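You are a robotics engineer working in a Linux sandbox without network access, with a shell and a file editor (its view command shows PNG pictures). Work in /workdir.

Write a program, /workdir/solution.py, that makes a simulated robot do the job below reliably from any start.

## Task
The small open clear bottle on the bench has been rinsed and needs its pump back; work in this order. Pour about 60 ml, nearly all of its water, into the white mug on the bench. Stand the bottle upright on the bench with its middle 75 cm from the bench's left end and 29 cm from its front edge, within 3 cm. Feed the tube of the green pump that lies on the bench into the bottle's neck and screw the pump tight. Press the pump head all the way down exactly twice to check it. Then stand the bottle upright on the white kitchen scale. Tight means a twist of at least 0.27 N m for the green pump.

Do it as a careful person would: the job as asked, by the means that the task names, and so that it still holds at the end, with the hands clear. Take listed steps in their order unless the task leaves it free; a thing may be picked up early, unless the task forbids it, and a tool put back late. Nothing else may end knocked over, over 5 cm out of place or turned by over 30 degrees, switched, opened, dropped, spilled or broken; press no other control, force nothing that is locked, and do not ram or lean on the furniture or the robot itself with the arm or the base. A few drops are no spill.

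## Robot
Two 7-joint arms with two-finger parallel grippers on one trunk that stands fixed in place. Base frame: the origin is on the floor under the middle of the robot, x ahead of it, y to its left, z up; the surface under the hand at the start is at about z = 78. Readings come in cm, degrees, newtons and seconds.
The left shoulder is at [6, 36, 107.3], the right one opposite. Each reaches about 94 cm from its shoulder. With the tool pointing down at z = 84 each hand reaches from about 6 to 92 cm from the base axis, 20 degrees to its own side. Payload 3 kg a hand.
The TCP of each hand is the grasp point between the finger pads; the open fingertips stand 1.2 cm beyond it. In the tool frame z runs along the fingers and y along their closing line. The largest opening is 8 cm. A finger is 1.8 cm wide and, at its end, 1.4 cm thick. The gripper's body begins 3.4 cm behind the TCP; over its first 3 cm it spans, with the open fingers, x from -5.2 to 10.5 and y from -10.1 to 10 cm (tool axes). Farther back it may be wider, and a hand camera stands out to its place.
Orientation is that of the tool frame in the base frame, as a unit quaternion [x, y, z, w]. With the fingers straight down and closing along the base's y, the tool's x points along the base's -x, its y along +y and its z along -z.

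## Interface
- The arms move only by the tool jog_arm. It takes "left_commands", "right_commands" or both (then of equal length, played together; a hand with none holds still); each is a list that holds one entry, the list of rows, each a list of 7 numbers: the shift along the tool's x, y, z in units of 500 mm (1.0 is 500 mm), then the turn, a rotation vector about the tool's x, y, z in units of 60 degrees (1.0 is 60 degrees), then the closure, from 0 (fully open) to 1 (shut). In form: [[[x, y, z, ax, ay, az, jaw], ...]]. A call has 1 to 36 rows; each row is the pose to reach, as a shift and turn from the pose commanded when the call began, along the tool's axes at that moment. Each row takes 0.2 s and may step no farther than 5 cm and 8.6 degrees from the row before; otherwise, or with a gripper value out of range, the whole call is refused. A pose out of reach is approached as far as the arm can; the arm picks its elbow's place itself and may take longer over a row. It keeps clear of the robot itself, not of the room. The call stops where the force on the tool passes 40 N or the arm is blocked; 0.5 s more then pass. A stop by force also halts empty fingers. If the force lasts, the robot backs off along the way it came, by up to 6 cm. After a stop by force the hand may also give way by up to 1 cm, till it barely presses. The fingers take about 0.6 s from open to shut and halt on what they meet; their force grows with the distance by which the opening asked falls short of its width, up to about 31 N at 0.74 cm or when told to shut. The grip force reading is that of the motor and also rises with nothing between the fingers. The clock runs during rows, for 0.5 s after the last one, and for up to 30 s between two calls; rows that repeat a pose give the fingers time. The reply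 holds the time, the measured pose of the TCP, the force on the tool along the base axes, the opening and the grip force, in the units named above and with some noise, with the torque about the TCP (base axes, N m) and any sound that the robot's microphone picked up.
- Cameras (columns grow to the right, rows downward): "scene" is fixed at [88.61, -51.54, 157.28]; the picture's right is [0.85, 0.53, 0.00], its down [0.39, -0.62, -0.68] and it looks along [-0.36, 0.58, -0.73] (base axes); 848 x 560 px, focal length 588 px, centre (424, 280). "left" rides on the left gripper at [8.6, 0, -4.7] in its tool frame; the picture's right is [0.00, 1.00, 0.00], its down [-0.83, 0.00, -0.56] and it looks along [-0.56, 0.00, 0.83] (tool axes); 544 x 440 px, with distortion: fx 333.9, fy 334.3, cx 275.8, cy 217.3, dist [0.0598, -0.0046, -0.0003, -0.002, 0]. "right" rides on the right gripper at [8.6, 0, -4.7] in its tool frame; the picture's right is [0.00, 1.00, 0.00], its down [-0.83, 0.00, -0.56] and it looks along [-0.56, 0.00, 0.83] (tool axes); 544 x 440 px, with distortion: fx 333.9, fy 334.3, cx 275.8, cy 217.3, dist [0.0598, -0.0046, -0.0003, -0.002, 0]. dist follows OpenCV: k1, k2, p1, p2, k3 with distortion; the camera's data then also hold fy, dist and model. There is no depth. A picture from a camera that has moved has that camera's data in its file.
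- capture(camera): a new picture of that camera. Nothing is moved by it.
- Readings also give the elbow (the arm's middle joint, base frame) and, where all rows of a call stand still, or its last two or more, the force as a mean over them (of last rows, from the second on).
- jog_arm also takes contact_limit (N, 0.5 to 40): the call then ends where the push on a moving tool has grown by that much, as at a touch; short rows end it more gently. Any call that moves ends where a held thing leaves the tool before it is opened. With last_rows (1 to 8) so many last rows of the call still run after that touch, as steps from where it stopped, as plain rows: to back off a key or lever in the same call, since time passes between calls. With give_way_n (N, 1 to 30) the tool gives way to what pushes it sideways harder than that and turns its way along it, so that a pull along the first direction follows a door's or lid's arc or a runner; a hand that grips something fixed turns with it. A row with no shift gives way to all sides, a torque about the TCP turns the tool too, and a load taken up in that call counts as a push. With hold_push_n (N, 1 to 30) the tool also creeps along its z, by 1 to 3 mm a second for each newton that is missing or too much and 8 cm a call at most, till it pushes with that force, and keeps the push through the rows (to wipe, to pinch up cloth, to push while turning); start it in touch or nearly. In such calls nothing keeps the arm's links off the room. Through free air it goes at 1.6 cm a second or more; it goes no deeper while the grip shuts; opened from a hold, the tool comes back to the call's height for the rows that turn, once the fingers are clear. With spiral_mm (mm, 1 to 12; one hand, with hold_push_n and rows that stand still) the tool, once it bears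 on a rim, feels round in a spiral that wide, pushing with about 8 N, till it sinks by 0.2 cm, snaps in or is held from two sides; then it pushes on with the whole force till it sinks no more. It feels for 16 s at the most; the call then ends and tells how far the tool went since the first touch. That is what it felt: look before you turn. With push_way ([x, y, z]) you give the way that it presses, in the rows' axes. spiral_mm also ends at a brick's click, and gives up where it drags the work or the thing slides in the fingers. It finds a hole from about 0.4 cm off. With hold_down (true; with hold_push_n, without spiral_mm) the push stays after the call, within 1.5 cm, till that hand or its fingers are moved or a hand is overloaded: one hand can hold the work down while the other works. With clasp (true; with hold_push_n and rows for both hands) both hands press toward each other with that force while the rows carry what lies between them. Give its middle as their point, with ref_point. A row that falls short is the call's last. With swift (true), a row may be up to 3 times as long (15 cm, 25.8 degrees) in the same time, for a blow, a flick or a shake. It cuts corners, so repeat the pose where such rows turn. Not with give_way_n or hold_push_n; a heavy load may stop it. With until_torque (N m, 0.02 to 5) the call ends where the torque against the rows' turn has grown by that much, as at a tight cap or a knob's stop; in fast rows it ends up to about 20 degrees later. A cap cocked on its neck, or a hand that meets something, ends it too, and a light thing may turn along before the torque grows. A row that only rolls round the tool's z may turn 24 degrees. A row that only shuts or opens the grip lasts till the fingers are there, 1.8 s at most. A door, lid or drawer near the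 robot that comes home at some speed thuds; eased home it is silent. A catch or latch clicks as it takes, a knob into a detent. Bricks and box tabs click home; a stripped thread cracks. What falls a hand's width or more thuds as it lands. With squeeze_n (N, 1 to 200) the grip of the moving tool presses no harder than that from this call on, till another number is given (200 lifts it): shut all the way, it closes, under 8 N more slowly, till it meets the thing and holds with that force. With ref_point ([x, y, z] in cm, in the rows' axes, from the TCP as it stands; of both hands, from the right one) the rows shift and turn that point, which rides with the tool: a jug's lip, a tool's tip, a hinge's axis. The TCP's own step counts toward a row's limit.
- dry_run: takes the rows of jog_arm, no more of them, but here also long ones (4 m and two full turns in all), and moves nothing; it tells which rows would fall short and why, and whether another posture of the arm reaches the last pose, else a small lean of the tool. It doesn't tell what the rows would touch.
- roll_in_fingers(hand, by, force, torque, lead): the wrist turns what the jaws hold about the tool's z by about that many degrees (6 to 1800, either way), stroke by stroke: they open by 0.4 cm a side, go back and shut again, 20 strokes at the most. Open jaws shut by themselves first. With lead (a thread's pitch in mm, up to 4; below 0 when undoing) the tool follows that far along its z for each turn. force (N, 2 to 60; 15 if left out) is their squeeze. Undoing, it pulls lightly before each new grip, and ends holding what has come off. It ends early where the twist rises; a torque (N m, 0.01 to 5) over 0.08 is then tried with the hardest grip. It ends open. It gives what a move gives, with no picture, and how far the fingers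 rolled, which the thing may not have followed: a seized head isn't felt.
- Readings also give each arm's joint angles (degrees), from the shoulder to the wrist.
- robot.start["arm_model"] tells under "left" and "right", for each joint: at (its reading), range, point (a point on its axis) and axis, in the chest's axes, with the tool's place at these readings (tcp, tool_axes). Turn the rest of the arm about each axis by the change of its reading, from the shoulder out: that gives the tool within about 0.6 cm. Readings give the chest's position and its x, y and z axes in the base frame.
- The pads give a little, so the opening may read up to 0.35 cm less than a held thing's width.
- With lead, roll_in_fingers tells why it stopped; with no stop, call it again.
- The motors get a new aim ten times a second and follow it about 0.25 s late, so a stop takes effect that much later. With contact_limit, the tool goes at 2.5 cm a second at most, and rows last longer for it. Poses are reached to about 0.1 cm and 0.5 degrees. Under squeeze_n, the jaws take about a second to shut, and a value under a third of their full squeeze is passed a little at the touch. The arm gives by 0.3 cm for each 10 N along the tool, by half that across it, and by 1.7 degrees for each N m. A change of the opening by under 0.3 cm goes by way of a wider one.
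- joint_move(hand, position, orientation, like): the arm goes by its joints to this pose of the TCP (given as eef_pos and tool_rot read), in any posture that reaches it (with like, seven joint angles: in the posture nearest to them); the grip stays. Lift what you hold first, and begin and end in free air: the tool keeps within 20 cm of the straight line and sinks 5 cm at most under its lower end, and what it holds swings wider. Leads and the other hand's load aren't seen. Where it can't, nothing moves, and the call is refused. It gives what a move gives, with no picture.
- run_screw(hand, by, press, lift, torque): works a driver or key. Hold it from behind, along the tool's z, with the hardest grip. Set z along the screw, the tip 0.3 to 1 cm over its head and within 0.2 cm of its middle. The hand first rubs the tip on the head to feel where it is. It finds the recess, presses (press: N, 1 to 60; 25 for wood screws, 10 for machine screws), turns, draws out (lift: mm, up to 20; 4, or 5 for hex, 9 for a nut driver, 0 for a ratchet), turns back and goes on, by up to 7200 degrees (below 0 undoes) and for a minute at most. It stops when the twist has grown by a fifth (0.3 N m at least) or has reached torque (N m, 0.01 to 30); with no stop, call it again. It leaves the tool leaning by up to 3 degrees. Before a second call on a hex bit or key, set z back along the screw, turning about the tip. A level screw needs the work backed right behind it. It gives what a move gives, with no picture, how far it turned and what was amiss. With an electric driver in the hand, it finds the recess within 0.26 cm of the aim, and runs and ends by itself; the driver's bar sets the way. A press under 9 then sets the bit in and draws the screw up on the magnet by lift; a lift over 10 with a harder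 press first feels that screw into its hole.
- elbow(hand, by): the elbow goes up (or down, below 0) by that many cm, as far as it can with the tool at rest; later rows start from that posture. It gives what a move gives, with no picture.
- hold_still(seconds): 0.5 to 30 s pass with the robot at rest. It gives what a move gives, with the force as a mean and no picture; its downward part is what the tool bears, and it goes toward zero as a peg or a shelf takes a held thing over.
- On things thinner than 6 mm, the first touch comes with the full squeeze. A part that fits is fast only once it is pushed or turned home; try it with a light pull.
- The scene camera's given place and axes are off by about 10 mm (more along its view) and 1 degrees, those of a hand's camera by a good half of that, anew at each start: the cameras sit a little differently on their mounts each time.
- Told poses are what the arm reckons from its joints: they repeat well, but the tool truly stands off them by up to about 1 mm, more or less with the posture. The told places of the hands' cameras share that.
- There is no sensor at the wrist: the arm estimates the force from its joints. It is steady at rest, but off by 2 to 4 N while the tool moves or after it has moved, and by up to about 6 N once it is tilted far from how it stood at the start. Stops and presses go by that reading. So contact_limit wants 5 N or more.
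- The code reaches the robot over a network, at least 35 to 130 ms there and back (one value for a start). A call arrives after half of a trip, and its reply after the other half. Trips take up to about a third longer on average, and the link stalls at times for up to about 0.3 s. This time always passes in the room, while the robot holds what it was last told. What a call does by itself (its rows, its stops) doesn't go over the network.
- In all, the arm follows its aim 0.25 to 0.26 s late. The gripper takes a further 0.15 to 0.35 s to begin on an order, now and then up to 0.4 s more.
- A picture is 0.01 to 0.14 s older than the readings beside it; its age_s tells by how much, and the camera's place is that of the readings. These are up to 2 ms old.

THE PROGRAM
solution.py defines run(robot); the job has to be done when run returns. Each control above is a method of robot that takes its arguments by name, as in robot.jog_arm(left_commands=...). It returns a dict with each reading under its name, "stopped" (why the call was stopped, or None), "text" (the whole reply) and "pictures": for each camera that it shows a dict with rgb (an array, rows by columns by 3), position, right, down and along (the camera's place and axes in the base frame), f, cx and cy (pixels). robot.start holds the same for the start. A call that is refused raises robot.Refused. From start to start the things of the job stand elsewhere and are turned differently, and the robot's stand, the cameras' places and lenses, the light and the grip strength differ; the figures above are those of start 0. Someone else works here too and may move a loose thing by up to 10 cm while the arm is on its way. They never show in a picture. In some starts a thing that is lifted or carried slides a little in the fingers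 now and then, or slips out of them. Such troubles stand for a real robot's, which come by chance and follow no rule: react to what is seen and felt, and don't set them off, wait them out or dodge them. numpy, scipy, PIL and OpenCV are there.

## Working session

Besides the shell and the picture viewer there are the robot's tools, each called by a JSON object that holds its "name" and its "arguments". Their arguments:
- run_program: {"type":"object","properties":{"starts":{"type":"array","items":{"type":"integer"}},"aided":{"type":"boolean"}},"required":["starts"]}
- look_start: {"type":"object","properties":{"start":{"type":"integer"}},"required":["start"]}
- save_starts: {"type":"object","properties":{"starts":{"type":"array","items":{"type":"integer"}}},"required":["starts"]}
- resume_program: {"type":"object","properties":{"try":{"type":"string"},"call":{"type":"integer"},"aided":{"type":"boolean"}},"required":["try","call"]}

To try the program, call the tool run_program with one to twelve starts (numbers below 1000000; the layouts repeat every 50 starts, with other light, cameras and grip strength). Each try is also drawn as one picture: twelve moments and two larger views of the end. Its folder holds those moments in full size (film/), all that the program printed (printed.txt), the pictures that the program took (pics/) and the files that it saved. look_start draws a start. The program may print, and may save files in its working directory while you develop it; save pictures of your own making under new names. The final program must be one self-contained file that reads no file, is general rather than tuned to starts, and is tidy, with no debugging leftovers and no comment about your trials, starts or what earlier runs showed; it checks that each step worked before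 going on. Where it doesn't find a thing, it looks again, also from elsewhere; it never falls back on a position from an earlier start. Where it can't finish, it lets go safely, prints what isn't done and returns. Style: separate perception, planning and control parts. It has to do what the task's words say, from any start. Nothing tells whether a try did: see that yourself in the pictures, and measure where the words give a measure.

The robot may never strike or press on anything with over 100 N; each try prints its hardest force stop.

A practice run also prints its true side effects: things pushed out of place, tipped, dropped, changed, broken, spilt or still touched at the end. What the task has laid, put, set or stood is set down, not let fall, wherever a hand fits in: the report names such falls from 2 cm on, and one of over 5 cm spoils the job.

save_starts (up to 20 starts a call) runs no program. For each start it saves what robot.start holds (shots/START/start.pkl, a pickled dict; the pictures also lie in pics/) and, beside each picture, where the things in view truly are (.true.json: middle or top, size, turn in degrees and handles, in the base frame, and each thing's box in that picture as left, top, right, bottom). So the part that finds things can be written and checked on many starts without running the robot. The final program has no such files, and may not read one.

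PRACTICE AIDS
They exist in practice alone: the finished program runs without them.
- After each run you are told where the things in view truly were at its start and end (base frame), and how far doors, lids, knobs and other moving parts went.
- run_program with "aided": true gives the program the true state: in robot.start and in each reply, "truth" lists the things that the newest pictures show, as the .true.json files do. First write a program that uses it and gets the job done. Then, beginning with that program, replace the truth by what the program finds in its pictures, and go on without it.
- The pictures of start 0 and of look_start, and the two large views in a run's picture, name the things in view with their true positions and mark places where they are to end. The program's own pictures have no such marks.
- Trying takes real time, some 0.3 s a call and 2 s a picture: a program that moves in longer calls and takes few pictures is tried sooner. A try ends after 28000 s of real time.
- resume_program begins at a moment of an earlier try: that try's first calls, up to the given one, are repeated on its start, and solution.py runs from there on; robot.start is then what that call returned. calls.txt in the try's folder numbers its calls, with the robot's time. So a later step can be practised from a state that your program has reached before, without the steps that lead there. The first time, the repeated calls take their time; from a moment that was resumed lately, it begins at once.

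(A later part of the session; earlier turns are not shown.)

```bash
cd /workdir && cat dev/parts/c_things.py
```

```text
def hide_fingers(view, tool, opening):
    tcp, axes = tool
    for side in (1, -1):
        tip = box((-0.95, 0.95), side * (opening / 2 + np.array([-0.02, 1.5])), (-0.6, 1.25))
        root = box((-1.2, 1.2), side * (opening / 2 + np.array([0.7, 3.2])), (-2.4,))
        view.hide(tcp + np.vstack([tip, root]) @ axes.T)


def find_bench_corner(view):
    """Front left corner of the bench and the direction from its front edge inward, or None."""
    red, warmth = blur(np.log(view.rgb[..., 0] + 6), 0.7), blur(view.warmth, 1.0)

    def edge(points, inward):
        """A step up in red or in warmth across each line of points, with wood behind it."""
        inner, outer = view.project(points + 0.4 * inward), view.project(points - 0.4 * inward)
        rise = np.maximum(sample(red, inner) - sample(red, outer), 2 * (sample(warmth, inner) - sample(warmth, outer)))
        wood = np.min([view.read(warmth, points + d * inward) for d in (0.8, 2.5, 5)], 0) > view.wood - 0.1
        return seen_mean(np.tanh(rise / 0.25) * wood, sample(view.free, inner) * sample(view.free, outer),
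                         0.6 * points.shape[1])

    below = at_height(view.origin, BENCH_Z)

    def front(lines):
        inward = heading(lines[:, 1])[:, None]
        along = np.cross(Z, inward) * np.linspace(-25, 20, 46)[:, None]
        return edge(below + lines[:, :1, None] * X + along, inward)

    (ahead, angle), front_fit = search(front, [-10, 0], [25, 6], [0.2, 0.5])
    start, inward = below + ahead * X, heading(angle)
    leftward = np.cross(Z, inward)
    (aside,), end_fit = search(
        lambda offsets: edge(start + offsets[:, :, None] * leftward + np.arange(1.0, 21)[:, None] * inward, -leftward),
        [20], [30], [0.2])
    return (start + aside * leftward, angle) if min(front_fit, end_fit) > 0.65 else None


BOTTLE_PROFILE = np.array([(0.4, 2.45, 1.9), (2.5, 2.45, 1.9), (4.6, 2.45, 1.9), (6.7, 2.45, 1.9), (8.8, 2.45, 1.9),
                           (9.5, 2.25, 1.8), (11.1, 1.25, 1.2), (11.6, 1.17, 1.17), (12.7, 1.17, 1.17)])
MOUTH_Z, MOUTH_RADIUS = 12.78, 1.15


def silhouette(eyes, profile, pieces):
    """Segments along the sides of an oval body (rows of z and half axes) as seen from each eye, and which exist."""
    ex, ey, ez = eyes.T[..., None]
    share = np.repeat(np.linspace(0, 1, pieces + 1), 2)[1:-1]
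    low, high = profile[:-1, None], profile[1:, None]
    z, a, b = (low + (high - low) * share[:, None]).reshape(-1, 3).T
    dz, da, db = np.repeat((high - low)[:, 0], len(share), 0).T
    grazing = (a * b - (z - ez) * (da * b + a * db) / (2 * dz)) / (np.hypot(b * ex, a * ey) + 1e-6)
    angle = np.arctan2(a * ey, b * ex) + np.array([1, -1])[:, None, None] * np.arccos(grazing.clip(-1, 1))
    points = np.stack([a * np.cos(angle), b * np.sin(angle), np.broadcast_to(z, angle.shape)], -1)
    exists = (np.abs(grazing) < 0.9).reshape(len(eyes), -1, 2).all(-1)
    return np.hstack(points).reshape(len(eyes), -1, 2, 3), np.hstack([exists, exists])


def yawed(degrees):
    """For each angle, the axes (as rows) of a thing that is turned so far about the upright."""
    x = heading(degrees)
    return np.stack([x, np.cross(Z, x), np.broadcast_to(Z, x.shape)], 1)


def bottle_outline(eye, poses):
    """Segments along the outline of standing bottles (rows of x, y, yaw) as seen from eye, and which exist."""
    feet, frames = places(poses), yawed(poses[:, 2])
    eyes = np.einsum("nij,nj->ni", frames, eye - feet)
    segments, exists = ([part] for part in silhouette(eyes, BOTTLE_PROFILE, 3))
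    steep = np.hypot(eyes[:, :1], eyes[:, 1:2]) < 0.45 * eyes[:, 2:]
    for shape, shows in ((ring(MOUTH_RADIUS, MOUTH_Z, 12), np.ones_like(steep)),
                         (ring(1, 8.8, 32) * [2.42, 1.87, 1], steep)):
        segments.append(np.broadcast_to(shape, (len(poses),) + shape.shape))
        exists.append(np.repeat(shows, len(shape), 1))
    return feet[:, None, None] + np.concatenate(segments, 1) @ frames[:, None], np.concatenate(exists, 1)


def fit_bottle(view, near, reach):
    """A standing bottle's (x, y, yaw) by its outline, and how well that fits."""
    def fit(spread):
        def score(poses):
            segments, exists = bottle_outline(view.origin, poses)
            values, seen = view.follows(segments, spread * view.pixels_per_cm(at_height(near, 85)))
            return seen_mean(values, seen * exists, 0.85 * exists.sum(1))
        return score

    pose, _ = search(fit(0.2), [near[0], near[1], 0], [reach, reach, 60], [0.3, 0.3, 60])
    pose, _ = refine(fit(0.12), pose, [0.15, 0.15, 30], 2)
    return refine(fit(0.04), pose, [0.08, 0.08, 10], 2)


def find_bottle(view, near, reach, allowed):
    """The bottle from above: a greyish patch on the wood with the bottle's outline, and the fit."""
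    size = view.pixels_per_cm(at_height(near, 83))
    patch = blur(view.neutral, 0.7 * size) - 1.5 * blur(view.neutral, 3.5 * size)
    patch -= 1.5 * np.maximum(blur(view.light, 0.5 * size) - view.wood_light, 0)

    def grey(xy):
        axis = places(xy)[:, None] + np.array([1.0, 3, 5, 7])[:, None] * Z
        return np.where(allowed(xy), seen_mean(view.read(patch, axis), view.read(view.free, axis), 4), -np.inf)

    fits = [fit_bottle(view, xy, 1.5) for xy in peaks(grey, near, reach, 0.7, 5, 4)]
    return max(((pose, fit + grey(pose[None])[0]) for pose, fit in fits), key=lambda f: f[1], default=(None, 0))


def find_mouth(view, expected, axes, span):
    """The bottle's mouth from close by: its middle, the bottle's lean about y of its expected axes, and the fit.

    span bounds the search: three shifts along these axes, and the lean.
    """
    eye = (view.origin - expected) @ axes
    near = bearing(eye)
    neck = np.concatenate([ring(MOUTH_RADIUS, 0, 48), ring(1.05, 0, 16, near - 100, near + 100),
                           ring(1.06, -1.53, 6, near + 135, near + 225), ring(1.28, -1.32, 12, near - 70, near + 70),
                           ring(1.18, -1.6, 12, near - 70, near + 70),
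                           silhouette(eye[None], np.array([(-1.2, 1.2, 1.2), (-0.15, 1.2, 1.2)]), 8)[0][0]])
    frames = yawed(np.arange(0, 180, 15.0))
    shoulders, exist = silhouette(frames @ eye, BOTTLE_PROFILE[3:7] - (MOUTH_Z, 0, 0), 4)
    shoulders = shoulders @ frames[:, None]

    def edges(shape, moves, sigma):
        leans = Rotation.from_rotvec(np.radians(moves[:, 3:]) * Y).as_matrix()
        points = moves[:, None, :3] + shape.reshape(-1, 3) @ leans.transpose(0, 2, 1)
        return view.follows((expected + points @ axes.T).reshape(len(moves), *shape.shape), sigma)

    def fit(sigma, whole):
        def score(moves):
            value = seen_mean(*edges(neck, moves, sigma), 80)
            if whole:
                values, seen = edges(shoulders, moves, sigma + 1)
                value = 0.7 * value + 0.3 * seen_mean(values, seen * exist, 14).max(1)
            return value - 0.03 * np.linalg.norm(moves[:, :3], axis=1) - 0.003 * np.abs(moves[:, 3])
        return score

    step = np.array([0.1, 0.08, 0.08, 4]) * (np.array(span) > 0)
    starts = [search(fit(4, False), [0, 0, height, 0], [*span[:2], span[2] / 5, span[3]], step + 1e-9)[0]
              for height in np.linspace(-0.8, 0.8, 5) * span[2]]
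    move, _ = max((refine(fit(2, True), start, step / 2, 1) for start in starts), key=lambda found: found[1])
    move, quality = refine(fit(1, True), move, step / 4, 2)
    return (expected + axes @ move[:3], move[3]), quality


MUG_RADIUS, MUG_TOP = 3.9, 87.5


def find_mug(view, near, reach, allowed, share=0.85):
    """Middle of the mug's rim, a thin white ring of which at least that share is in sight, and the fit."""
    edges = np.concatenate([ring(MUG_RADIUS, 0, 24), ring(MUG_RADIUS - 0.42, 0, 24)])
    spokes = heading(np.arange(0, 360, 15.0))
    size = view.pixels_per_cm(at_height(near, MUG_TOP))

    def fit(spread):
        def score(xy):
            middles = places(xy, MUG_TOP)[:, None]
            inner, top, outer = (view.project(middles + (MUG_RADIUS + d) * spokes) for d in (-0.9, -0.2, 0.5))
            ridge = sample(view.light, top) - (sample(view.light, inner) + sample(view.light, outer)) / 2
            white = seen_mean(np.clip(ridge / 0.3, -1, 1), sample(view.free, top), share * len(spokes))
            round_ = seen_mean(*view.follows(middles[:, None] + edges, spread * size), share * len(edges))
            return np.where(allowed(xy), (round_ + white) / 2, -np.inf)
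        return score

    fits = [refine(fit(0.06), xy, [0.2, 0.2], 3) for xy in peaks(fit(0.25), near, reach, 0.4, 5, 3)]
    return max(fits, key=lambda f: f[1], default=(None, 0))


SCALE_HALF, SCALE_TOP = np.array([11.0, 8.5, 0]), 79.8


def find_scale(view, near, reach, share=0.85):
    """The white scale's (x, y, yaw), with yaw pointing away from its keys, and the fit."""
    along = np.linspace(-0.8, 0.8, 9)
    border = np.array([(s, t, 0) for s in (1, -1) for t in along] + [(t, s, 0) for s in (1, -1) for t in along])
    outward = np.where(np.abs(border) == 1, border, 0)

    def laid(poses, shape):
        x = heading(poses[:, 2])[:, None]
        return places(poses, SCALE_TOP)[:, None] + shape[:, :1] * x + shape[:, 1:2] * np.cross(Z, x)

    def fit(margin):
        def score(poses):
            inner, outer = (view.project(laid(poses, border * SCALE_HALF + d * outward)) for d in (-margin, margin))
            step = np.tanh((sample(view.light, inner) - sample(view.light, outer)) / 0.3)
            return seen_mean(step * np.minimum(4 * sample(view.neutral, inner) + 0.3, 1),
                             sample(view.free, inner) * sample(view.free, outer), share * len(border))
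        return score

    pose, _ = search(fit(1.5), [near[0], near[1], 0], [reach, reach, 90], [1.5, 1.5, 10])
    pose, _ = refine(fit(0.8), pose, [1, 1, 5], 2)
    pose, quality = refine(fit(0.3), pose, [0.3, 0.3, 1.5], 2)
    keys = box(np.arange(-9.5, -6.9, 0.3), np.arange(-6.5, 6.6, 0.3), (0,))
    dark = (view.light - blur(view.light, 8) < -0.3) * view.free
    here, opposite = (view.read(dark, laid(pose[None], end * keys)).sum() for end in (1, -1))
    return pose + [0, 0, 180 * (opposite > here)], quality


def disc(radius, z, x=0.0):
    return radius * heading(np.arange(0, 360, 15.0)) + [x, 0, z]


COLLAR_RADIUS, COLLAR_FOOT, HEAD_TOP, TUBE_TIP, STROKE = 1.39, -0.73, 3.88, -11.8, 1.1
COLLAR_Z, TUBE_RADIUS = MOUTH_Z - 0.4, 0.2


def pump_parts():
    """Convex parts (corners, green or not) of the pump: origin in the collar, z toward the head, x along the spout."""
    return [(np.vstack([disc(COLLAR_RADIUS, COLLAR_FOOT), disc(COLLAR_RADIUS, 0.62), disc(1.27, 0.73)]), True),
            (np.vstack([disc(0.89, 0.73), disc(0.89, 0.92)]), False),
            (np.vstack([disc(0.3, 0.92), disc(0.3, 2.36)]), False),
            (np.vstack([disc(0.6, 2.36), disc(0.6, 3.3)]), True),
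            (np.vstack([disc(0.8, 3.25), disc(1.02, 3.52), disc(0.77, HEAD_TOP),
                        disc(0.38, 3.27, 2.5), disc(0.38, 3.6, 2.5)]), True)]


def fit_pump(view, pose_of, starts, steps):
    """Fits the pump's green silhouette; pose_of turns parameters into (origin, axes). Gives them and the overlap."""
    parts, steps = pump_parts(), np.array(steps)
    origin, axes = pose_of(starts[0])
    uv = view.project(origin + box((-3.6, 3.6), (-3.6, 3.6), (-2, 5)) @ axes.T)
    u0, v0 = np.maximum(uv.min(0), 0).astype(int)
    u1, v1 = np.maximum(uv.max(0), 0).astype(int)
    green = np.clip((view.green[v0:v1, u0:u1] - 0.22) / 0.3, 0, 1)
    if green.sum() < 20:
        return np.array(starts[0], float), 0.0
    enclosed = binary_fill_holes(view.green[v0:v1, u0:u1] > 0.15) & (green < 1)
    highlights = cv2.morphologyEx(enclosed.astype(np.uint8), cv2.MORPH_OPEN, np.ones((7, 7)))
    free = view.free[v0:v1, u0:u1] * (1 - highlights)
    green = green * free

    def overlap(parameters):
        origin, axes = pose_of(parameters)
        eye = (view.origin - origin) @ axes[:, 2]
        drawn = np.zeros(free.shape, np.uint8)
        for corners, is_green in sorted(parts, key=lambda part: -abs(part[0][:, 2].mean() - eye)):
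            outline = np.round((view.project(origin + corners @ axes.T) - [u0, v0]) * 16).astype(np.int32)
            cv2.fillConvexPoly(drawn, cv2.convexHull(outline), 255 * is_green, cv2.LINE_AA, 4)
        drawn = drawn * free / 255
        both = (drawn * green).sum()
        return float(both / (drawn.sum() + green.sum() - both))

    best = np.array(max(starts, key=overlap), float)
    simplex = np.vstack([np.zeros(len(best)), np.eye(len(best))])
    for scale in (1.0, 0.4):
        result = minimize(lambda move: -overlap(best + move * steps), simplex[0], method="Nelder-Mead",
                          options={"initial_simplex": scale * simplex, "xatol": 0.02, "fatol": 1e-4, "maxfev": 250})
        best = best + result.x * steps
    return best, -result.fun


def lying_pump(parameters):
    """Pose of a pump on the bench from (x, y, direction of the head, roll of the spout from straight up)."""
    x, y, yaw, roll = parameters
    spout = turn(heading(yaw), roll) @ Z
    return np.array([x, y, BENCH_Z + 1.4]), np.column_stack([spout, np.cross(heading(yaw), spout), heading(yaw)])


def green_patches(view, near, reach, z):
    """Middles, taken to be at height z, of the strongly green patches that are about as large as the pump."""
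    green = (view.green > 0.4) & (view.free > 0)
    gap = int(1.8 * view.pixels_per_cm(at_height(near, z))) + 1
    count, labels = cv2.connectedComponents(cv2.dilate(green.astype(np.uint8), np.ones((gap, gap), np.uint8)))
    for label in range(1, count):
        rows, columns = np.nonzero((labels == label) & green)
        if len(rows) >= 25:
            spots = view.on_level(np.c_[columns, rows], z)
            if apart(spots.mean(0), near) < reach and 0.8 < np.linalg.norm(spots.std(0)) < 4.5:
                yield spots.mean(0)


def fit_lying_pump(view, starts):
    return fit_pump(view, lying_pump, starts, [0.4, 0.4, 10, 20])


def find_pump(view, near, reach):
    """Parameters of the pump lying on the bench, and the fit."""
    fits = [fit_lying_pump(view, [(*(middle - 1.3 * heading(yaw))[:2], yaw, roll)
                                  for yaw in range(0, 360, 15) for roll in (-112, 112)])
            for middle in green_patches(view, near, reach, BENCH_Z + 1.4)]
    return max(fits, key=lambda f: f[1], default=(None, 0))


def find_collar(view, expected, axes):
    """Middle of the pump's collar from close by, by its sides and its lower edge, and the fit; axes are the pump's."""
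    eye = (view.origin - expected) @ axes
    half = np.degrees(np.arccos(COLLAR_RADIUS / np.hypot(*eye[:2])))
    first, last = bearing(eye) - half, bearing(eye) + half
    heights = np.linspace(-0.62, 0.5, 15)[:, None] * Z
    line = np.vstack([COLLAR_RADIUS * heading(first) + heights[::-1],
                      (COLLAR_RADIUS - 0.02) * heading(np.linspace(first, last, 21)) + COLLAR_FOOT * Z,
                      COLLAR_RADIUS * heading(last) + heights])
    shape = np.stack([line[:-1], line[1:]], 1)
    green = np.maximum(view.rgb[..., 1] - np.maximum(view.rgb[..., 0], view.rgb[..., 2]), 0)
    green = np.minimum(green / max(np.percentile(green, 97), 30), 1)

    def fit(width):
        image = blur(green, 0.6 * width)

        def score(shifts):
            uv = view.project(expected + (shifts[:, None, None] + shape) @ axes.T)
            middle, normal = across(uv[:, :, 0], uv[:, :, 1])
            inner, outer = middle + width * normal, middle - width * normal
            return seen_mean(np.tanh(2 * (sample(image, inner) - sample(image, outer))),
                             sample(view.free, inner) * sample(view.free, outer), 30)
        return score

    shift, _ = search(fit(7), [0, 0, 0], [0.9, 0.9, 1.2], [0.1, 0.1, 0.1])
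    shift, _ = refine(fit(3), shift, [0.06, 0.06, 0.06], 2)
    shift, quality = refine(fit(1.8), shift, [0.03, 0.03, 0.03], 3)
    return expected + axes @ shift, quality


def find_tube(view, before, expected):
    """Tip of the pump's upright tube from close by, by the two dark lines it adds to the view before, and the fit."""
    ahead = unit((expected - view.origin) * (1, 1, 0))
    axes = np.column_stack([ahead, np.cross(Z, ahead), Z])
    edges = box((0,), (-TUBE_RADIUS, TUBE_RADIUS), np.linspace(0.25, 1.2, 24))
    change = view.light - before.light
    dark = cv2.GaussianBlur(change, (0, 0), 2.5, sigmaY=2) - cv2.GaussianBlur(change, (0, 0), 0.8, sigmaY=2)

    def score(shifts):
        points = expected + (places(shifts, 0)[:, None] + edges) @ axes.T
        return np.tanh(view.read(dark, points) / 0.03).reshape(len(shifts), 2, -1).mean(2).min(1)

    shift, _ = search(score, [0, 0], [1.4, 1.6], [0.08, 0.012])
    shift, quality = refine(score, shift, [0.04, 0.004], 2)
    return expected + axes[:, :2] @ shift, quality


def find_capped_bottle(view, near, reach, ground):
    """Foot of the bottle that stands at the height ground, by the pump that is on it, and the fit."""
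    fits = []
    for middle in green_patches(view, near, reach, ground + COLLAR_Z + 1.6):
        place, fit = fit_pump(view, lambda p: (at_height(p, ground + COLLAR_Z), turn(Z, p[2])),
                              [(*(middle - 0.4 * heading(yaw))[:2], yaw) for yaw in range(0, 360, 30)], [0.4, 0.4, 20])
        fits.append((at_height(place, ground), fit))
    return max(fits, key=lambda f: f[1], default=(None, 0))


def find_held_pump(view, tool):
    """Collar and tube's tip, in the tool's axes, of the pump between the fingers, and the fit."""
    def in_tool(parameters):
        x, z, pitch, roll = parameters
        return np.array([x, 0, z]), hand_frame(0, pitch).T @ turn(Z, roll)

    def pose_of(parameters):
        origin, axes = in_tool(parameters)
        return tool[0] + tool[1] @ origin, tool[1] @ axes

    starts = list(itertools.product((0, -0.6), (0.25, 0.75), (14,), range(0, 360, 30)))
    parameters, fit = fit_pump(view, pose_of, starts, [0.2, 0.15, 3, 10])
    collar, axes = in_tool(parameters)
    return (collar, collar + TUBE_TIP * axes[:, 2]), fit


SURE = {"bottle": 0.7, "outline": 0.33, "mouth": 0.22, "collar": 0.45, "mug": 0.72, "near mug": 0.55, "scale": 0.6,
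        "pump": 0.72, "held pump": 0.65, "tube": 0.3}
SEARCHED = {"bottle": 30, "mug": 42, "scale": 36, "pump": 45}
```

```bash
cd /workdir && cat dev/parts/d_plan.py
```

```text
SIDES = {"left": 1, "right": -1}
CAMERA = np.array([8.6, 0, -4.7])
PAD_MIDDLE = 0.3
PUMP_PITCH = 14
THREAD_LEAD, THREAD_DEPTH = 0.33, 0.5
CARRY_Z, CLEAR_Z = 96.0, 104.0
WRIST, EASY_REACH = 21.0, 76.5

Grip = namedtuple("Grip", "side yaw pitch height lead")
Solid = namedtuple("Solid", "middle yaw half radius top")


def filled(xs, ys, zs, step=1.5):
    return box(*(np.linspace(low, high, int((high - low) / step) + 2) for low, high in (xs, ys, zs)))


HAND_POINTS = np.vstack([
    filled((-1, 1), (-5.4, 5.4), (-3.4, 1.2)), filled((-2.3, 2.3), (-10.1, 10.1), (-6, -3.4)),
    filled((-3.2, 3.2), (-10.1, 10.1), (-10, -6)), filled((-5.2, -2), (-2.3, 2.3), (-8, -3.4)),
    filled((7, 10.5), (-1.5, 1.5), (-7, -3.4)), *(disc(5.5, z) for z in range(-26, -10, 3))])


def distances(points, solid):
    """How far points are outside an upright solid with a rounded footprint."""
    local = ((points - at_height(solid.middle, 0)) @ turn(Z, solid.yaw))[:, :2]
    aside = np.linalg.norm(np.maximum(np.abs(local) - solid.half, 0), axis=1) - solid.radius
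    above = points[:, 2] - solid.top
    return np.hypot(np.maximum(aside, 0), np.maximum(above, 0)) + np.minimum(np.maximum(aside, above), 0)


def clearance(poses, solids):
    """Least distance of the hand, along the way through these poses, from the solids."""
    points = np.vstack([tcp + HAND_POINTS @ axes.T for tcp, axes in interpolated(poses[0], poses, 2, 10)])
    return min((distances(points, solid).min() for solid in solids), default=np.inf)


def solids_of(known):
    """The room that the known things take up."""
    shapes = {"mug": lambda mug: Solid(mug, 0, 0, MUG_RADIUS, MUG_TOP),
              "scale": lambda scale: Solid(scale, scale[2], SCALE_HALF[:2], 0, SCALE_TOP + 0.4),
              "pump": lambda pump: Solid(pump[:2] - 4 * heading(pump[2])[:2], pump[2], (6.5, 0), 2.5, BENCH_Z + 3),
              "bottle": lambda foot: Solid(foot, 0, 0, 2.5, foot[2] + MOUTH_Z)}
    return {name: shapes[name](place) for name, place in known.items()}


def handle_ring(mug):
    """The ring that the mug's handle may be anywhere in."""
    return Solid(mug, 0, 0, 7.8, MUG_TOP - 1)


def shoulder(side):
    return np.array([6.0, 36.0 * SIDES[side], 107.3])


def seen_from_shoulder(side, place):
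    return bearing(at_height(place, 0) - shoulder(side))


def overreach(side, pose):
    """The level shift by which the wrist at this pose is beyond the arm's easy reach."""
    arm = pose[0] - WRIST * pose[1][:, 2] - shoulder(side)
    level = at_height(arm, 0)
    return unit(level) * max(np.linalg.norm(level) - np.sqrt(EASY_REACH ** 2 - arm[2] ** 2), 0)


def drawn_in(side, pose):
    return pose[0] - overreach(side, pose), pose[1]


def goal_on_bench(corner, inward):
    return corner + 29 * heading(inward) - 75 * heading(inward + 90)


def camera_pose(eye, yaw, pitch):
    """Tool pose that puts the hand's camera at eye; it looks straight down at a pitch of 56."""
    axes = hand_frame(yaw, pitch)
    return np.asarray(eye, float) - axes @ CAMERA, axes


def park_pose(side):
    return np.array([50.0, 42.0 * SIDES[side], 118.0]), hand_frame(180, 90)


def corner_poses():
    return [camera_pose(eye, 180, 58) for eye in ((45, 45, 130), (45, 60, 132), (35, 50, 136), (55, 32, 132))]


def survey_poses(goal):
    """Hands and poses to look over the work from, the likeliest first."""
    stands = (("left", -5, 14, 74), ("right", -5, -20, 78), ("right", -2, -16, 94), ("left", -2, 12, 92),
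              ("left", -8, 2, 62), ("left", -2, 26, 80), ("right", -8, -6, 62), ("right", -2, -32, 80))
    middle = np.array([min(goal[0], 61), goal[1], 128])
    return [(side, drawn_in(side, camera_pose(middle + (x, y, 0), 180, pitch))) for side, x, y, pitch in stands]


def way_out(side, tcp, axes):
    """Poses that draw a low hand back and up, and turn a level one's fingers down."""
    pitch, yaw = np.degrees(np.arctan2(-axes[2, 2], axes[2, 0])), bearing(np.cross(Z, axes[:, 1]))
    poses = []
    if pitch < 45 and tcp[2] < CLEAR_Z - 4:
        tcp = tcp - 8 * heading(yaw) + Z
        poses.append((tcp, axes))
    if tcp[2] < CLEAR_Z - 1:
        tcp = at_height(tcp, CLEAR_Z)
        poses.append((tcp, axes))
    if pitch < 45:
        poses.append((tcp, hand_frame(yaw + 35 * np.sign(wrap(yaw - seen_from_shoulder(side, tcp))), 56)))
    return [drawn_in(side, pose) for pose in poses]


def pour_grips(side, place):
    """Backhand grips, which leave the wrist room to tip the bottle."""
    sign = SIDES[side]
    return [Grip(side, seen_from_shoulder(side, place) + sign * (58 + more), 8, 6.5, sign)
            for more in (0, 10, -10, 20, -20, 30, 40)]


def hold_grips(side, place):
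    """Low, level forehand grips, which leave the other hand room at the neck."""
    return [Grip(side, -SIDES[side] * yaw, 0, 6.2, -SIDES[side]) for yaw in (60, 50, 70, 42, 80, 90)]


def by_room(grips, foot, known):
    """The grips that keep the hand off the other things, those with ample room first."""
    solids = [solid for name, solid in solids_of(known).items() if name != "bottle"]
    handles = [handle_ring(known["mug"])] if "mug" in known else []
    free = [grip for grip in grips if clearance(grip_approach(foot, grip), solids) > 0.2]
    return sorted(free, key=lambda grip: -min(clearance(grip_approach(foot, grip), handles), 0.8))


def grip_pose(foot, grip, back=0.0, up=0.0):
    return foot + (grip.height + up) * Z - (PAD_MIDDLE + back) * heading(grip.yaw), hand_frame(grip.yaw, grip.pitch)


def grip_approach(foot, grip):
    """Poses from looking down on the bottle, by way of looking at its side, to the grip."""
    above = camera_pose(foot + 30 * Z, grip.yaw + 35 * grip.lead, 56)
    between = grip_pose(foot, grip, 12, 9)[0], hand_frame(grip.yaw + 12 * grip.lead, 30)
    return [drawn_in(grip.side, above), drawn_in(grip.side, between), grip_pose(foot, grip, 9, 1.5),
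            grip_pose(foot, grip)]


def carried_to(foot, grip, mouth):
    """Tool pose that has the held bottle, with its mouth there in the tool's axes, upright on foot."""
    axes = hand_frame(grip.yaw, grip.pitch)
    return foot + MOUTH_Z * Z - axes @ mouth, axes


POUR_STYLES = ((40, 56, 64), (34, 58, 70), (28, 62, 76), (48, 62, 76), (20, 65, 80))


def pour_pose(side, grip, mouth, mug, style, tilt):
    """Tool pose with the bottle tipped by tilt and its lip over the mug; the hand stays above the handle."""
    sign, (outward, spin, last_spin) = SIDES[side], style
    upright = hand_frame(0, grip.pitch)
    axes = turn(Y, tilt) @ turn(Z, sign * np.interp(tilt, (85, 115), (spin, last_spin))) @ upright
    axes = turn(Z, seen_from_shoulder(side, mug) + sign * outward - bearing(axes[:, 2])) @ axes
    along = axes @ upright.T @ Z
    height = np.interp(tilt, (30, 50, 70, 90, 115), (12.5, 10, 7, 4.8, 3)) + 0.08 * (spin - 56)
    lip = at_height(mug, MUG_TOP + height) - 1.3 * unit(along * (1, 1, 0))
    return lip - MOUTH_RADIUS * unit(along * along[2] - Z) - axes @ mouth, axes


def mug_lookout(side, grip, mouth, mug, style):
    """A pose on the way to pouring from which the mug shows beside the held bottle."""
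    axes = pour_pose(side, grip, mouth, mug, style, 25)[1]
    return at_height(mug, MUG_TOP) - axes @ (CAMERA + (-12.5, 11 * SIDES[side], 16.5)), axes


def pump_approach(pump):
    """Poses from looking down on the lying pump to gripping its collar, the camera on the head's side."""
    collar, axes = lying_pump(pump)[0], hand_frame(pump[2], 90 + PUMP_PITCH)
    at = collar + 0.25 * Z
    return [camera_pose(collar + 30 * Z + 8 * heading(pump[2]), pump[2], 74),
            (at + 13 * Z + 3 * heading(pump[2]), axes), (at + 4 * Z, axes), (at, axes)]


def pump_upright(collar, yaw, held):
    """Tool pose that has the held pump upright with its collar there."""
    axes = hand_frame(yaw, PUMP_PITCH)
    axes = Rotation.align_vectors([Z], [axes @ unit(held.collar - held.tip)])[0].as_matrix() @ axes
    return collar - axes @ held.collar, axes


def pump_waiting(goal):
    """Poses that swing the lifted pump upright, off to the right of the bottle."""
    tcp = at_height(goal, CLEAR_Z) + (-3, -23, 0)
    return [(tcp, hand_frame(100, 70)), (tcp, hand_frame(70, PUMP_PITCH))]


def collar_pose(collar, yaw, back=0.0):
    return collar - (0.25 + back) * heading(yaw), hand_frame(yaw, PUMP_PITCH)


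def stroke_yaws(collar, hold):
    """First and last yaw of a screwing stroke: within the right arm's reach and clear of the left hand."""
    ahead = seen_from_shoulder("right", collar)
    first, last = min(ahead + 96, hold.yaw + 190), max(ahead + 21, hold.yaw + 110)
    while first > last + 30 and overreach("right", collar_pose(collar, first)).any():
        first -= 2
    return first, last


def press_pose(collar, above):
    """The shut fingers upright, their tips that far above the pump's head."""
    return collar + (HEAD_TOP + 1.2 + above) * Z, hand_frame(140, 90)


def pan_of(scale):
    return at_height(scale, SCALE_TOP) + 1.8 * heading(scale[2])


def scale_lookout(scale):
    """A place for the right camera from which the scale shows beside the left hand."""
    return drawn_in("right", camera_pose(at_height(scale, 119) - (4, 30, 0), 250, 92))


def swung(pose, pivot, degrees, drop):
    """The pose turned about the upright through pivot, and lowered."""
    rotation = turn(Z, degrees)
    return pivot + rotation @ (pose[0] - pivot) - drop * Z, rotation @ pose[1]


def interpolated(start, poses, step, angle):
    """Poses along straight lines through the given ones, no farther apart than step and angle."""
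    dense = []
    for (p0, r0), (p1, r1) in zip([start] + list(poses), poses):
        rotation = Rotation.from_matrix(r0.T @ r1).as_rotvec()
        count = int(np.ceil(max(np.linalg.norm(p1 - p0) / step, np.degrees(np.linalg.norm(rotation)) / angle, 1)))
        dense += [(p0 + (p1 - p0) * share, r0 @ Rotation.from_rotvec(rotation * share).as_matrix())
                  for share in np.arange(1, count + 1) / count]
    return dense


def angle_between(a, b):
    return float(np.degrees(Rotation.from_matrix(a.T @ b).magnitude()))
```

```bash
cd /workdir && sed -n 1,420p dev/parts/e_control.py
```

```text
OPEN, AJAR, SHUT = 0.0, 0.42, 1.0
TIGHT = 0.35
TRIES = 5

HeldBottle = namedtuple("HeldBottle", "grip mouth home")
HeldPump = namedtuple("HeldPump", "collar tip home")


class Missed(Exception):
    """A step did not work out; it may be tried again."""


def check(condition, trouble):
    if not condition:
        raise Missed(trouble)


class Hand:
    """One arm with its gripper and camera; both hands share the dict of the latest readings."""

    def __init__(self, robot, readings, side):
        self.robot, self.readings, self.side = robot, readings, side
        self.jaw, self.load = OPEN, None
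        self.shots, self.mount, self.wood = [], None, None
        self.eye = self.in_tool(robot.start["pictures"][side]["position"])
        self.view_of(robot.start["pictures"][side])

    def reading(self, name):
        return np.array(self.readings[f"{self.side}_{name}"])

    @property
    def pose(self):
        return self.reading("eef_pos"), Rotation.from_quat(self.reading("tool_rot")).as_matrix()

    def in_tool(self, point):
        tcp, axes = self.pose
        return axes.T @ (point - tcp)

    def in_base(self, point):
        tcp, axes = self.pose
        return tcp + axes @ point

    def commands(self, poses):
        tcp, axes = self.pose
        rows = [[*(axes.T @ (p - tcp) / 50), *(Rotation.from_matrix(axes.T @ r).as_rotvec(degrees=True) / 60), self.jaw]
                for p, r in poses]
        return {f"{self.side}_commands": [np.round(rows, 5).tolist()]}

    def reaches(self, poses):
        return "every row is in reach" in self.robot.dry_run(**self.commands(poses))["text"]

    def follow(self, poses, step, angle, **options):
        """Goes through the poses in as few calls as may be; gives the reason if it was stopped."""
        ahead = interpolated(self.pose, poses, step, angle)
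        while ahead:
            axes = self.pose[1]
            batch = list(itertools.takewhile(lambda pose: angle_between(axes, pose[1]) < 100, ahead[:36]))
            ahead = ahead[len(batch):]
            reply = self.robot.jog_arm(**self.commands(batch), **options)
            self.readings.update(reply)
            if self.load and ("left the tool" in (reply["stopped"] or "") or self.reading("opening") < 1.5):
                self.load = None
                raise Missed(f"what the {self.side} hand held slipped out of it")
            if reply["stopped"]:
                return reply["stopped"]
            tcp, axes = self.pose
            check(np.linalg.norm(tcp - batch[-1][0]) < 2.5 and angle_between(axes, batch[-1][1]) < 8,
                  f"the {self.side} arm fell short")
        return None

    def move(self, *poses, step=4.5, angle=7):
        stopped = self.follow(poses, step, angle)
        check(not stopped, stopped)

    def feel(self, pose, limit=6, step=0.25):
        """Goes slowly toward the pose; tells whether something was touched on the way."""
        return bool(self.follow([pose], step, 3, contact_limit=limit))

    def grip(self, jaw, squeeze=200):
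        self.jaw = jaw
        self.readings.update(self.robot.jog_arm(**self.commands([self.pose]), squeeze_n=squeeze))
        return self.reading("opening")

    def rest(self, seconds=0.5):
        self.readings.update(self.robot.hold_still(seconds=seconds))

    def look(self):
        self.rest()
        return self.view_of(self.robot.capture(camera=self.side)["pictures"][self.side])

    def view_of(self, picture):
        """Makes a view of a new picture; the first ones with open fingers also tell how the camera is mounted."""
        picture, opening = dict(picture, position=self.in_base(self.eye)), float(self.reading("opening"))
        if len(self.shots) < 5 and (opening > 7.5 or not self.shots):
            self.shots.append((picture, self.pose, opening))
            self.mount = find_mount(self.shots)[0]
        overview = picture["position"][2] > 120
        view = View(picture, self.mount, None if overview else self.wood)
        self.wood = view.wood, view.wood_light
        hide_fingers(view, self.pose, opening)
        return view

    def park(self):
        """Opens the fingers, draws them back from what they reach round, and goes out of the way."""
        if self.jaw != OPEN:
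            self.grip(OPEN)
        tcp, axes = self.pose
        if np.linalg.norm(tcp - park_pose(self.side)[0]) > 2:
            self.move(*way_out(self.side, tcp, axes), park_pose(self.side))


class Job:
    """The steps of the job. Each one first sees to what it needs, so that it can be tried again."""

    def __init__(self, robot):
        readings = dict(robot.start)
        self.left, self.right = self.hands = [Hand(robot, readings, side) for side in SIDES]
        self.goal = None
        self.known = {}
        self.capped = False
        self.mismatch = np.zeros(3)
        self.presses = 0

    # Finding things

    def find_goal(self):
        self.right.park()
        for pose in corner_poses():
            self.left.move(pose)
            corner = find_bench_corner(self.left.look())
            if corner:
                self.goal = goal_on_bench(*corner)
                return
        raise Missed("the bench's corner is not to be seen")

    def sight(self, name, view, near, reach):
        """Looks for a thing in this view; notes its place and gives it if it is there."""
        others = [solid for other, solid in solids_of(self.known).items() if other in ("mug", "scale") and other != name]

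        def vacant(xy):
            return np.all([distances(places(xy), solid) > 1.5 for solid in others] + [np.ones(len(xy))], 0)

        if name == "bottle" and self.capped:
            on_scale = not vacant(np.array([near]))[0]
            place, fit = find_capped_bottle(view, near, reach, SCALE_TOP if on_scale else BENCH_Z)
        elif name == "bottle":
            place, fit = find_bottle(view, near, reach, vacant)
            place = None if place is None else at_height(place, BENCH_Z)
        elif name == "mug":
            place, fit = find_mug(view, near, reach, vacant)
        else:
            place, fit = {"pump": find_pump, "scale": find_scale}[name](view, near, reach)
        if fit < SURE[name]:
            return None
        self.known[name] = place
        return place

    def survey(self, *names):
        """Looks over the bench with the empty hands, from one place after another, till these things are found."""
        for side, pose in survey_poses(self.goal):
            hand = self.left if side == "left" else self.right
            missing = [name for name in names if name not in self.known]
            if missing and not hand.load:
                self.make_room(hand)
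                hand.move(*way_out(side, *hand.pose), pose)
                view = hand.look()
                for name in missing:
                    self.sight(name, view, self.goal, SEARCHED[name])

    def place_of(self, name):
        self.survey(name)
        check(name in self.known, f"the {name} is not to be seen")
        return self.known[name]

    def look_down_on(self, name, hand, pose_over):
        """Goes to the pose over a thing and follows the thing till it is seen right there."""
        for _ in range(4):
            place = self.place_of(name)
            self.make_room(hand)
            hand.move(*way_out(hand.side, *hand.pose), pose_over(place))
            del self.known[name]
            seen = self.sight(name, hand.look(), place, 14)
            if seen is not None and apart(seen, place) < 3:
                return seen
        raise Missed(f"the {name} is not where it seemed to be")

    def make_room(self, hand):
        other = self.right if hand is self.left else self.left
        if not other.load:
            other.park()

    # Handling the bottle

    def see_mouth(self, hand, grip, expected, view, span):
        """The mouth of the bottle between the fingers, and how far the bottle leans away from the hand."""
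        upright = hand.pose[1] @ hand_frame(0, grip.pitch).T
        if self.capped:
            sunk = (MOUTH_Z - COLLAR_Z) * upright[:, 2]
            collar, fit = find_collar(view, expected - sunk, upright)
            mouth = collar + sunk
            ahead, _, up = (mouth - hand.pose[0]) @ upright
            lean = np.clip(np.degrees(np.arctan2(ahead - PAD_MIDDLE, up)), -span[3], span[3])
        else:
            (mouth, lean), fit = find_mouth(view, expected, upright, span)
        check(fit > SURE["collar" if self.capped else "mouth"], "the bottle's neck is not to be seen in the fingers")
        return mouth, lean

    def follow_mouth(self, hand, view=None, standing=False):
        """Notes how the bottle sits in the hand by now, and gives its mouth in the base frame."""
        grip, mouth, home = hand.load
        mouth, lean = self.see_mouth(hand, grip, hand.in_base(mouth), view or hand.look(),
                                     (0.9, 0.3, 0.8, 0) if standing else (1.2, 0.16, 1.2, 12))
        if abs(lean) > 3.5:
            grip = grip._replace(pitch=np.clip(grip.pitch - lean, 0, 25))
        hand.load = HeldBottle(grip, hand.in_tool(mouth), home)
        return mouth

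    def grips_at(self, hand, foot, kind):
        grips = by_room(kind(hand.side, foot), foot, self.known)
        check(grips, "there is no room for the hand beside the bottle")
        return grips

    def take_bottle(self, hand, kind):
        """Grips the standing bottle, with a look from above, one from the side and one between the fingers."""
        foot = self.look_down_on("bottle", hand, lambda at: grip_approach(at, self.grips_at(hand, at, kind)[0])[0])
        grip = next((g for g in self.grips_at(hand, foot, kind) if hand.reaches(grip_approach(foot, g))), None)
        check(grip, "the bottle is out of reach")
        hand.move(*grip_approach(foot, grip)[1:3])
        if not self.capped:
            place, fit = fit_bottle(hand.look(), foot, 2.4)
            check(fit > SURE["outline"], "the bottle is not in front of the fingers")
            foot = at_height(place, BENCH_Z)
        hand.move(grip_pose(foot, grip, 6, 0.4), grip_pose(foot, grip), step=2)
        mouth, _ = self.see_mouth(hand, grip, foot + MOUTH_Z * Z, hand.look(), (0.9, 0.9, 0.4, 0))
        foot = self.known["bottle"] = at_height(mouth, foot[2])
        if apart(grip_pose(foot, grip)[0], hand.pose[0]) > 0.15:
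            hand.move(grip_pose(foot, grip))
        check(3.2 < hand.grip(SHUT) < 5.2, "the fingers did not close on the bottle")
        hand.load = HeldBottle(grip, hand.in_tool(foot + MOUTH_Z * Z) * (1, 0, 1), foot)
        self.follow_mouth(hand, standing=True)

    def lift_bottle(self, hand):
        tcp, axes = hand.pose
        self.known.pop("bottle", None)
        if tcp[2] < CARRY_Z - 1:
            hand.move((at_height(tcp, CARRY_Z), axes), step=1.5)
        self.follow_mouth(hand)

    def hover(self, hand, foot):
        """Carries the bottle to hang upright a little above foot, turned so that the hand has room there."""
        self.lift_bottle(hand)
        held = hand.load.grip
        kind = pour_grips if held.lead == SIDES[hand.side] else hold_grips
        for grip in self.grips_at(hand, foot, kind):
            grip = grip._replace(pitch=held.pitch)
            tcp, axes = carried_to(foot, grip, hand.load.mouth)
            path = [(at_height(tcp, CARRY_Z), axes), (tcp + 2 * Z, axes)]
            if hand.reaches(path + grip_approach(foot, grip)[::-1]):
                hand.load = hand.load._replace(grip=grip)
                return hand.move(*path, step=3)
        raise Missed("the bottle's place is out of reach")

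    def set_down(self, hand, foot):
        """Lowers the hovering bottle by feel till it stands, and keeps hold of it."""
        self.follow_mouth(hand)
        for _ in range(3):
            touched = hand.feel(carried_to(foot - Z, hand.load.grip, hand.load.mouth))
            mouth = self.follow_mouth(hand)
            if touched and abs(mouth[2] - foot[2] - MOUTH_Z) < 0.6:
                self.known["bottle"] = at_height(mouth, foot[2])
                hand.load = hand.load._replace(home=self.known["bottle"])
                return
        raise Missed("the bottle did not come to stand")

    def release_bottle(self, hand):
        """Lets go of the standing bottle, and gives its place as seen from above."""
        grip, foot = hand.load.grip, self.known.pop("bottle")
        hand.load = None
        hand.grip(OPEN)
        tcp, axes = hand.pose
        hand.move((tcp - 4 * heading(grip.yaw) + 0.4 * Z, axes), *grip_approach(foot, grip)[2::-1], step=3)
        seen = self.sight("bottle", hand.look(), foot, 6)
        check(seen is not None, "the bottle does not stand where it was let go")
        return seen

    def holder(self):
        return next((hand for hand in self.hands if isinstance(hand.load, HeldBottle)), None)

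    # Handling the pump

    def see_pump(self):
        """Notes how the pump sits in the right hand by now."""
        hand = self.right
        (collar, tip), fit = find_held_pump(hand.look(), hand.pose)
        check(fit > SURE["held pump"], "the pump is not to be seen in the fingers")
        hand.load = hand.load._replace(collar=collar, tip=tip)
        check(abs(collar[0]) < 1 and -0.5 < collar[2] < 1.1 and -1 < tip[2] - collar[2] < 7,
              "the pump sits badly in the fingers")

    def take_pump(self):
        """Picks the lying pump up by its collar and swings it upright."""
        hand = self.right
        pump = self.look_down_on("pump", hand, lambda at: pump_approach(at)[0])
        solids = solids_of(self.known)
        check(clearance(pump_approach(pump), [solids[name] for name in solids if name != "pump"]) > 0.3,
              "there is no room for the hand at the pump")
        hand.move(pump_approach(pump)[1])
        pump = self.sight("pump", hand.look(), pump, 4)
        check(pump is not None, "the pump is not under the fingers")
        hand.jaw = 0.3
        hand.move(pump_approach(pump)[2])
        seen, fit = fit_lying_pump(hand.look(), [pump])
        check(fit > SURE["pump"] and apart(seen, pump) < 0.6, "the pump is not between the fingers")
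        check(not hand.feel(pump_approach(pump)[3], 8, 0.5), "the fingers met something on their way to the pump")
        check(abs(hand.grip(SHUT) - 2 * COLLAR_RADIUS) < 0.3, "the fingers did not close on the pump's collar")
        hand.load = HeldPump(None, None, pump)
        tcp, axes = hand.pose
        hand.move((tcp + 4 * Z, axes), step=1)
        self.see_pump()
        hand.move((at_height(tcp, CLEAR_Z), axes), *pump_waiting(self.goal))

    def lay_pump_down(self):
        hand = self.right
        tcp, axes = pump_approach(hand.load.home)[3]
        hand.move(*pump_waiting(self.goal)[::-1], (at_height(tcp, CLEAR_Z), axes), (tcp + 4 * Z, axes))
        hand.feel((tcp, axes))
        hand.load = None
        hand.grip(0.3)
        hand.move((tcp + 8 * Z, axes))

    def aim_tube(self, mouth, yaw, before):
        """Brings the tube's tip just over the mouth, as the left camera sees both, with the pump upright."""
        left, right = self.hands
        for _ in range(4):
            right.feel(pump_upright(mouth + (0.6 - TUBE_TIP) * Z, yaw, right.load), step=0.5)
            tip, fit = find_tube(left.look(), before, right.in_base(right.load.tip))
            check(fit > SURE["tube"], "the tube is not to be seen over the bottle")
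            right.load = right.load._replace(tip=right.in_tool(tip))
            if apart(tip, mouth) < 0.3:
                return
        raise Missed("the tube does not come over the mouth")

    def seat_collar(self, mouth, yaw):
        """Centres the collar over the mouth, as the left camera sees both, and lowers it; tells if it went on."""
        left, right = self.hands

        def seen():
            collar, fit = find_collar(left.look(), right.in_base(right.load.collar), np.eye(3))
            check(fit > SURE["collar"], "the pump's collar is not to be seen over the bottle")
            return collar

        for _ in range(3):
            self.mismatch = (right.in_base(right.load.collar) - seen()) * (1, 1, 0)
            right.move(pump_upright(mouth + self.mismatch + 1.2 * Z, yaw, right.load))
            touched = right.feel(pump_upright(mouth + self.mismatch - 0.8 * Z, yaw, right.load), step=0.15)
            if touched and (seen() - mouth)[2] < 0.4:
                return True
            right.move(pump_upright(mouth + self.mismatch + 1.3 * Z, yaw, right.load))
        return False

    def twist(self):
        """The torque about the upright between the two hands, give or take a steady offset."""
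        torques = []
        for _ in range(3):
            self.right.rest()
            torques.append((self.right.reading("ft_torque")[2] - self.left.reading("ft_torque")[2]) / 2)
        return np.mean(torques)

    def stroke(self, collar, degrees):
        """Turns the gripped collar on by so much, bit by bit; ends early and tells so if the left hand feels it."""
        left, right = self.hands
        start, slack = right.pose, left.reading("ft_torque")[2]
        for angles in np.split(np.linspace(0, degrees, 16)[1:], 3):
            right.move(*(swung(start, collar, -angle, THREAD_LEAD * angle / 360) for angle in angles))
            if slack - left.reading("ft_torque")[2] > 0.22:
                return True
        return False

    def hold_bottle(self):
        if self.holder() is not self.left:
            self.take_bottle(self.left, hold_grips)

    def see_collar(self):
        """The collar on the held bottle, as the right hand reckons places."""
        return self.follow_mouth(self.left, standing=True) - (MOUTH_Z - COLLAR_Z) * Z + self.mismatch

    # The steps

    def pour(self):
        self.survey("scale", "mug", "pump", "bottle")
        mug = self.place_of("mug")
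        hand = min(self.hands, key=lambda hand: apart(shoulder(hand.side), mug))
        self.take_bottle(hand, pour_grips)
        self.lift_bottle(hand)

        def tipped(style, *tilts):
            return [pour_pose(hand.side, hand.load.grip, hand.load.mouth, mug, style, tilt) for tilt in tilts]

        def lookout(style):
            return mug_lookout(hand.side, hand.load.grip, hand.load.mouth, mug, style)

        for _ in range(3):
            style = next((s for s in POUR_STYLES if hand.reaches([lookout(s)] + tipped(s, 30, 50, 70, 85, 100, 115))), None)
            check(style, "the mug is out of reach")
            hand.move(lookout(style), step=3)
            view, aimed_at = hand.look(), self.known.pop("mug")
            self.follow_mouth(hand, view)
            mug, fit = find_mug(view, aimed_at, 13, lambda xy: True, 0.6)
            check(fit > SURE["near mug"], "the mug is not where it was")
            self.known["mug"] = mug
            if apart(mug, aimed_at) < 2:
                break
        else:
            raise Missed("the mug does not stay in its place")
        hand.move(*tipped(style, 30, 50), step=2, angle=5)
        view = hand.look()
        self.follow_mouth(hand, view)
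        check(find_mug(view, mug, 0.8, lambda xy: True, 0.4)[1] > SURE["near mug"] - 0.2, "the mug is not under the bottle")
```

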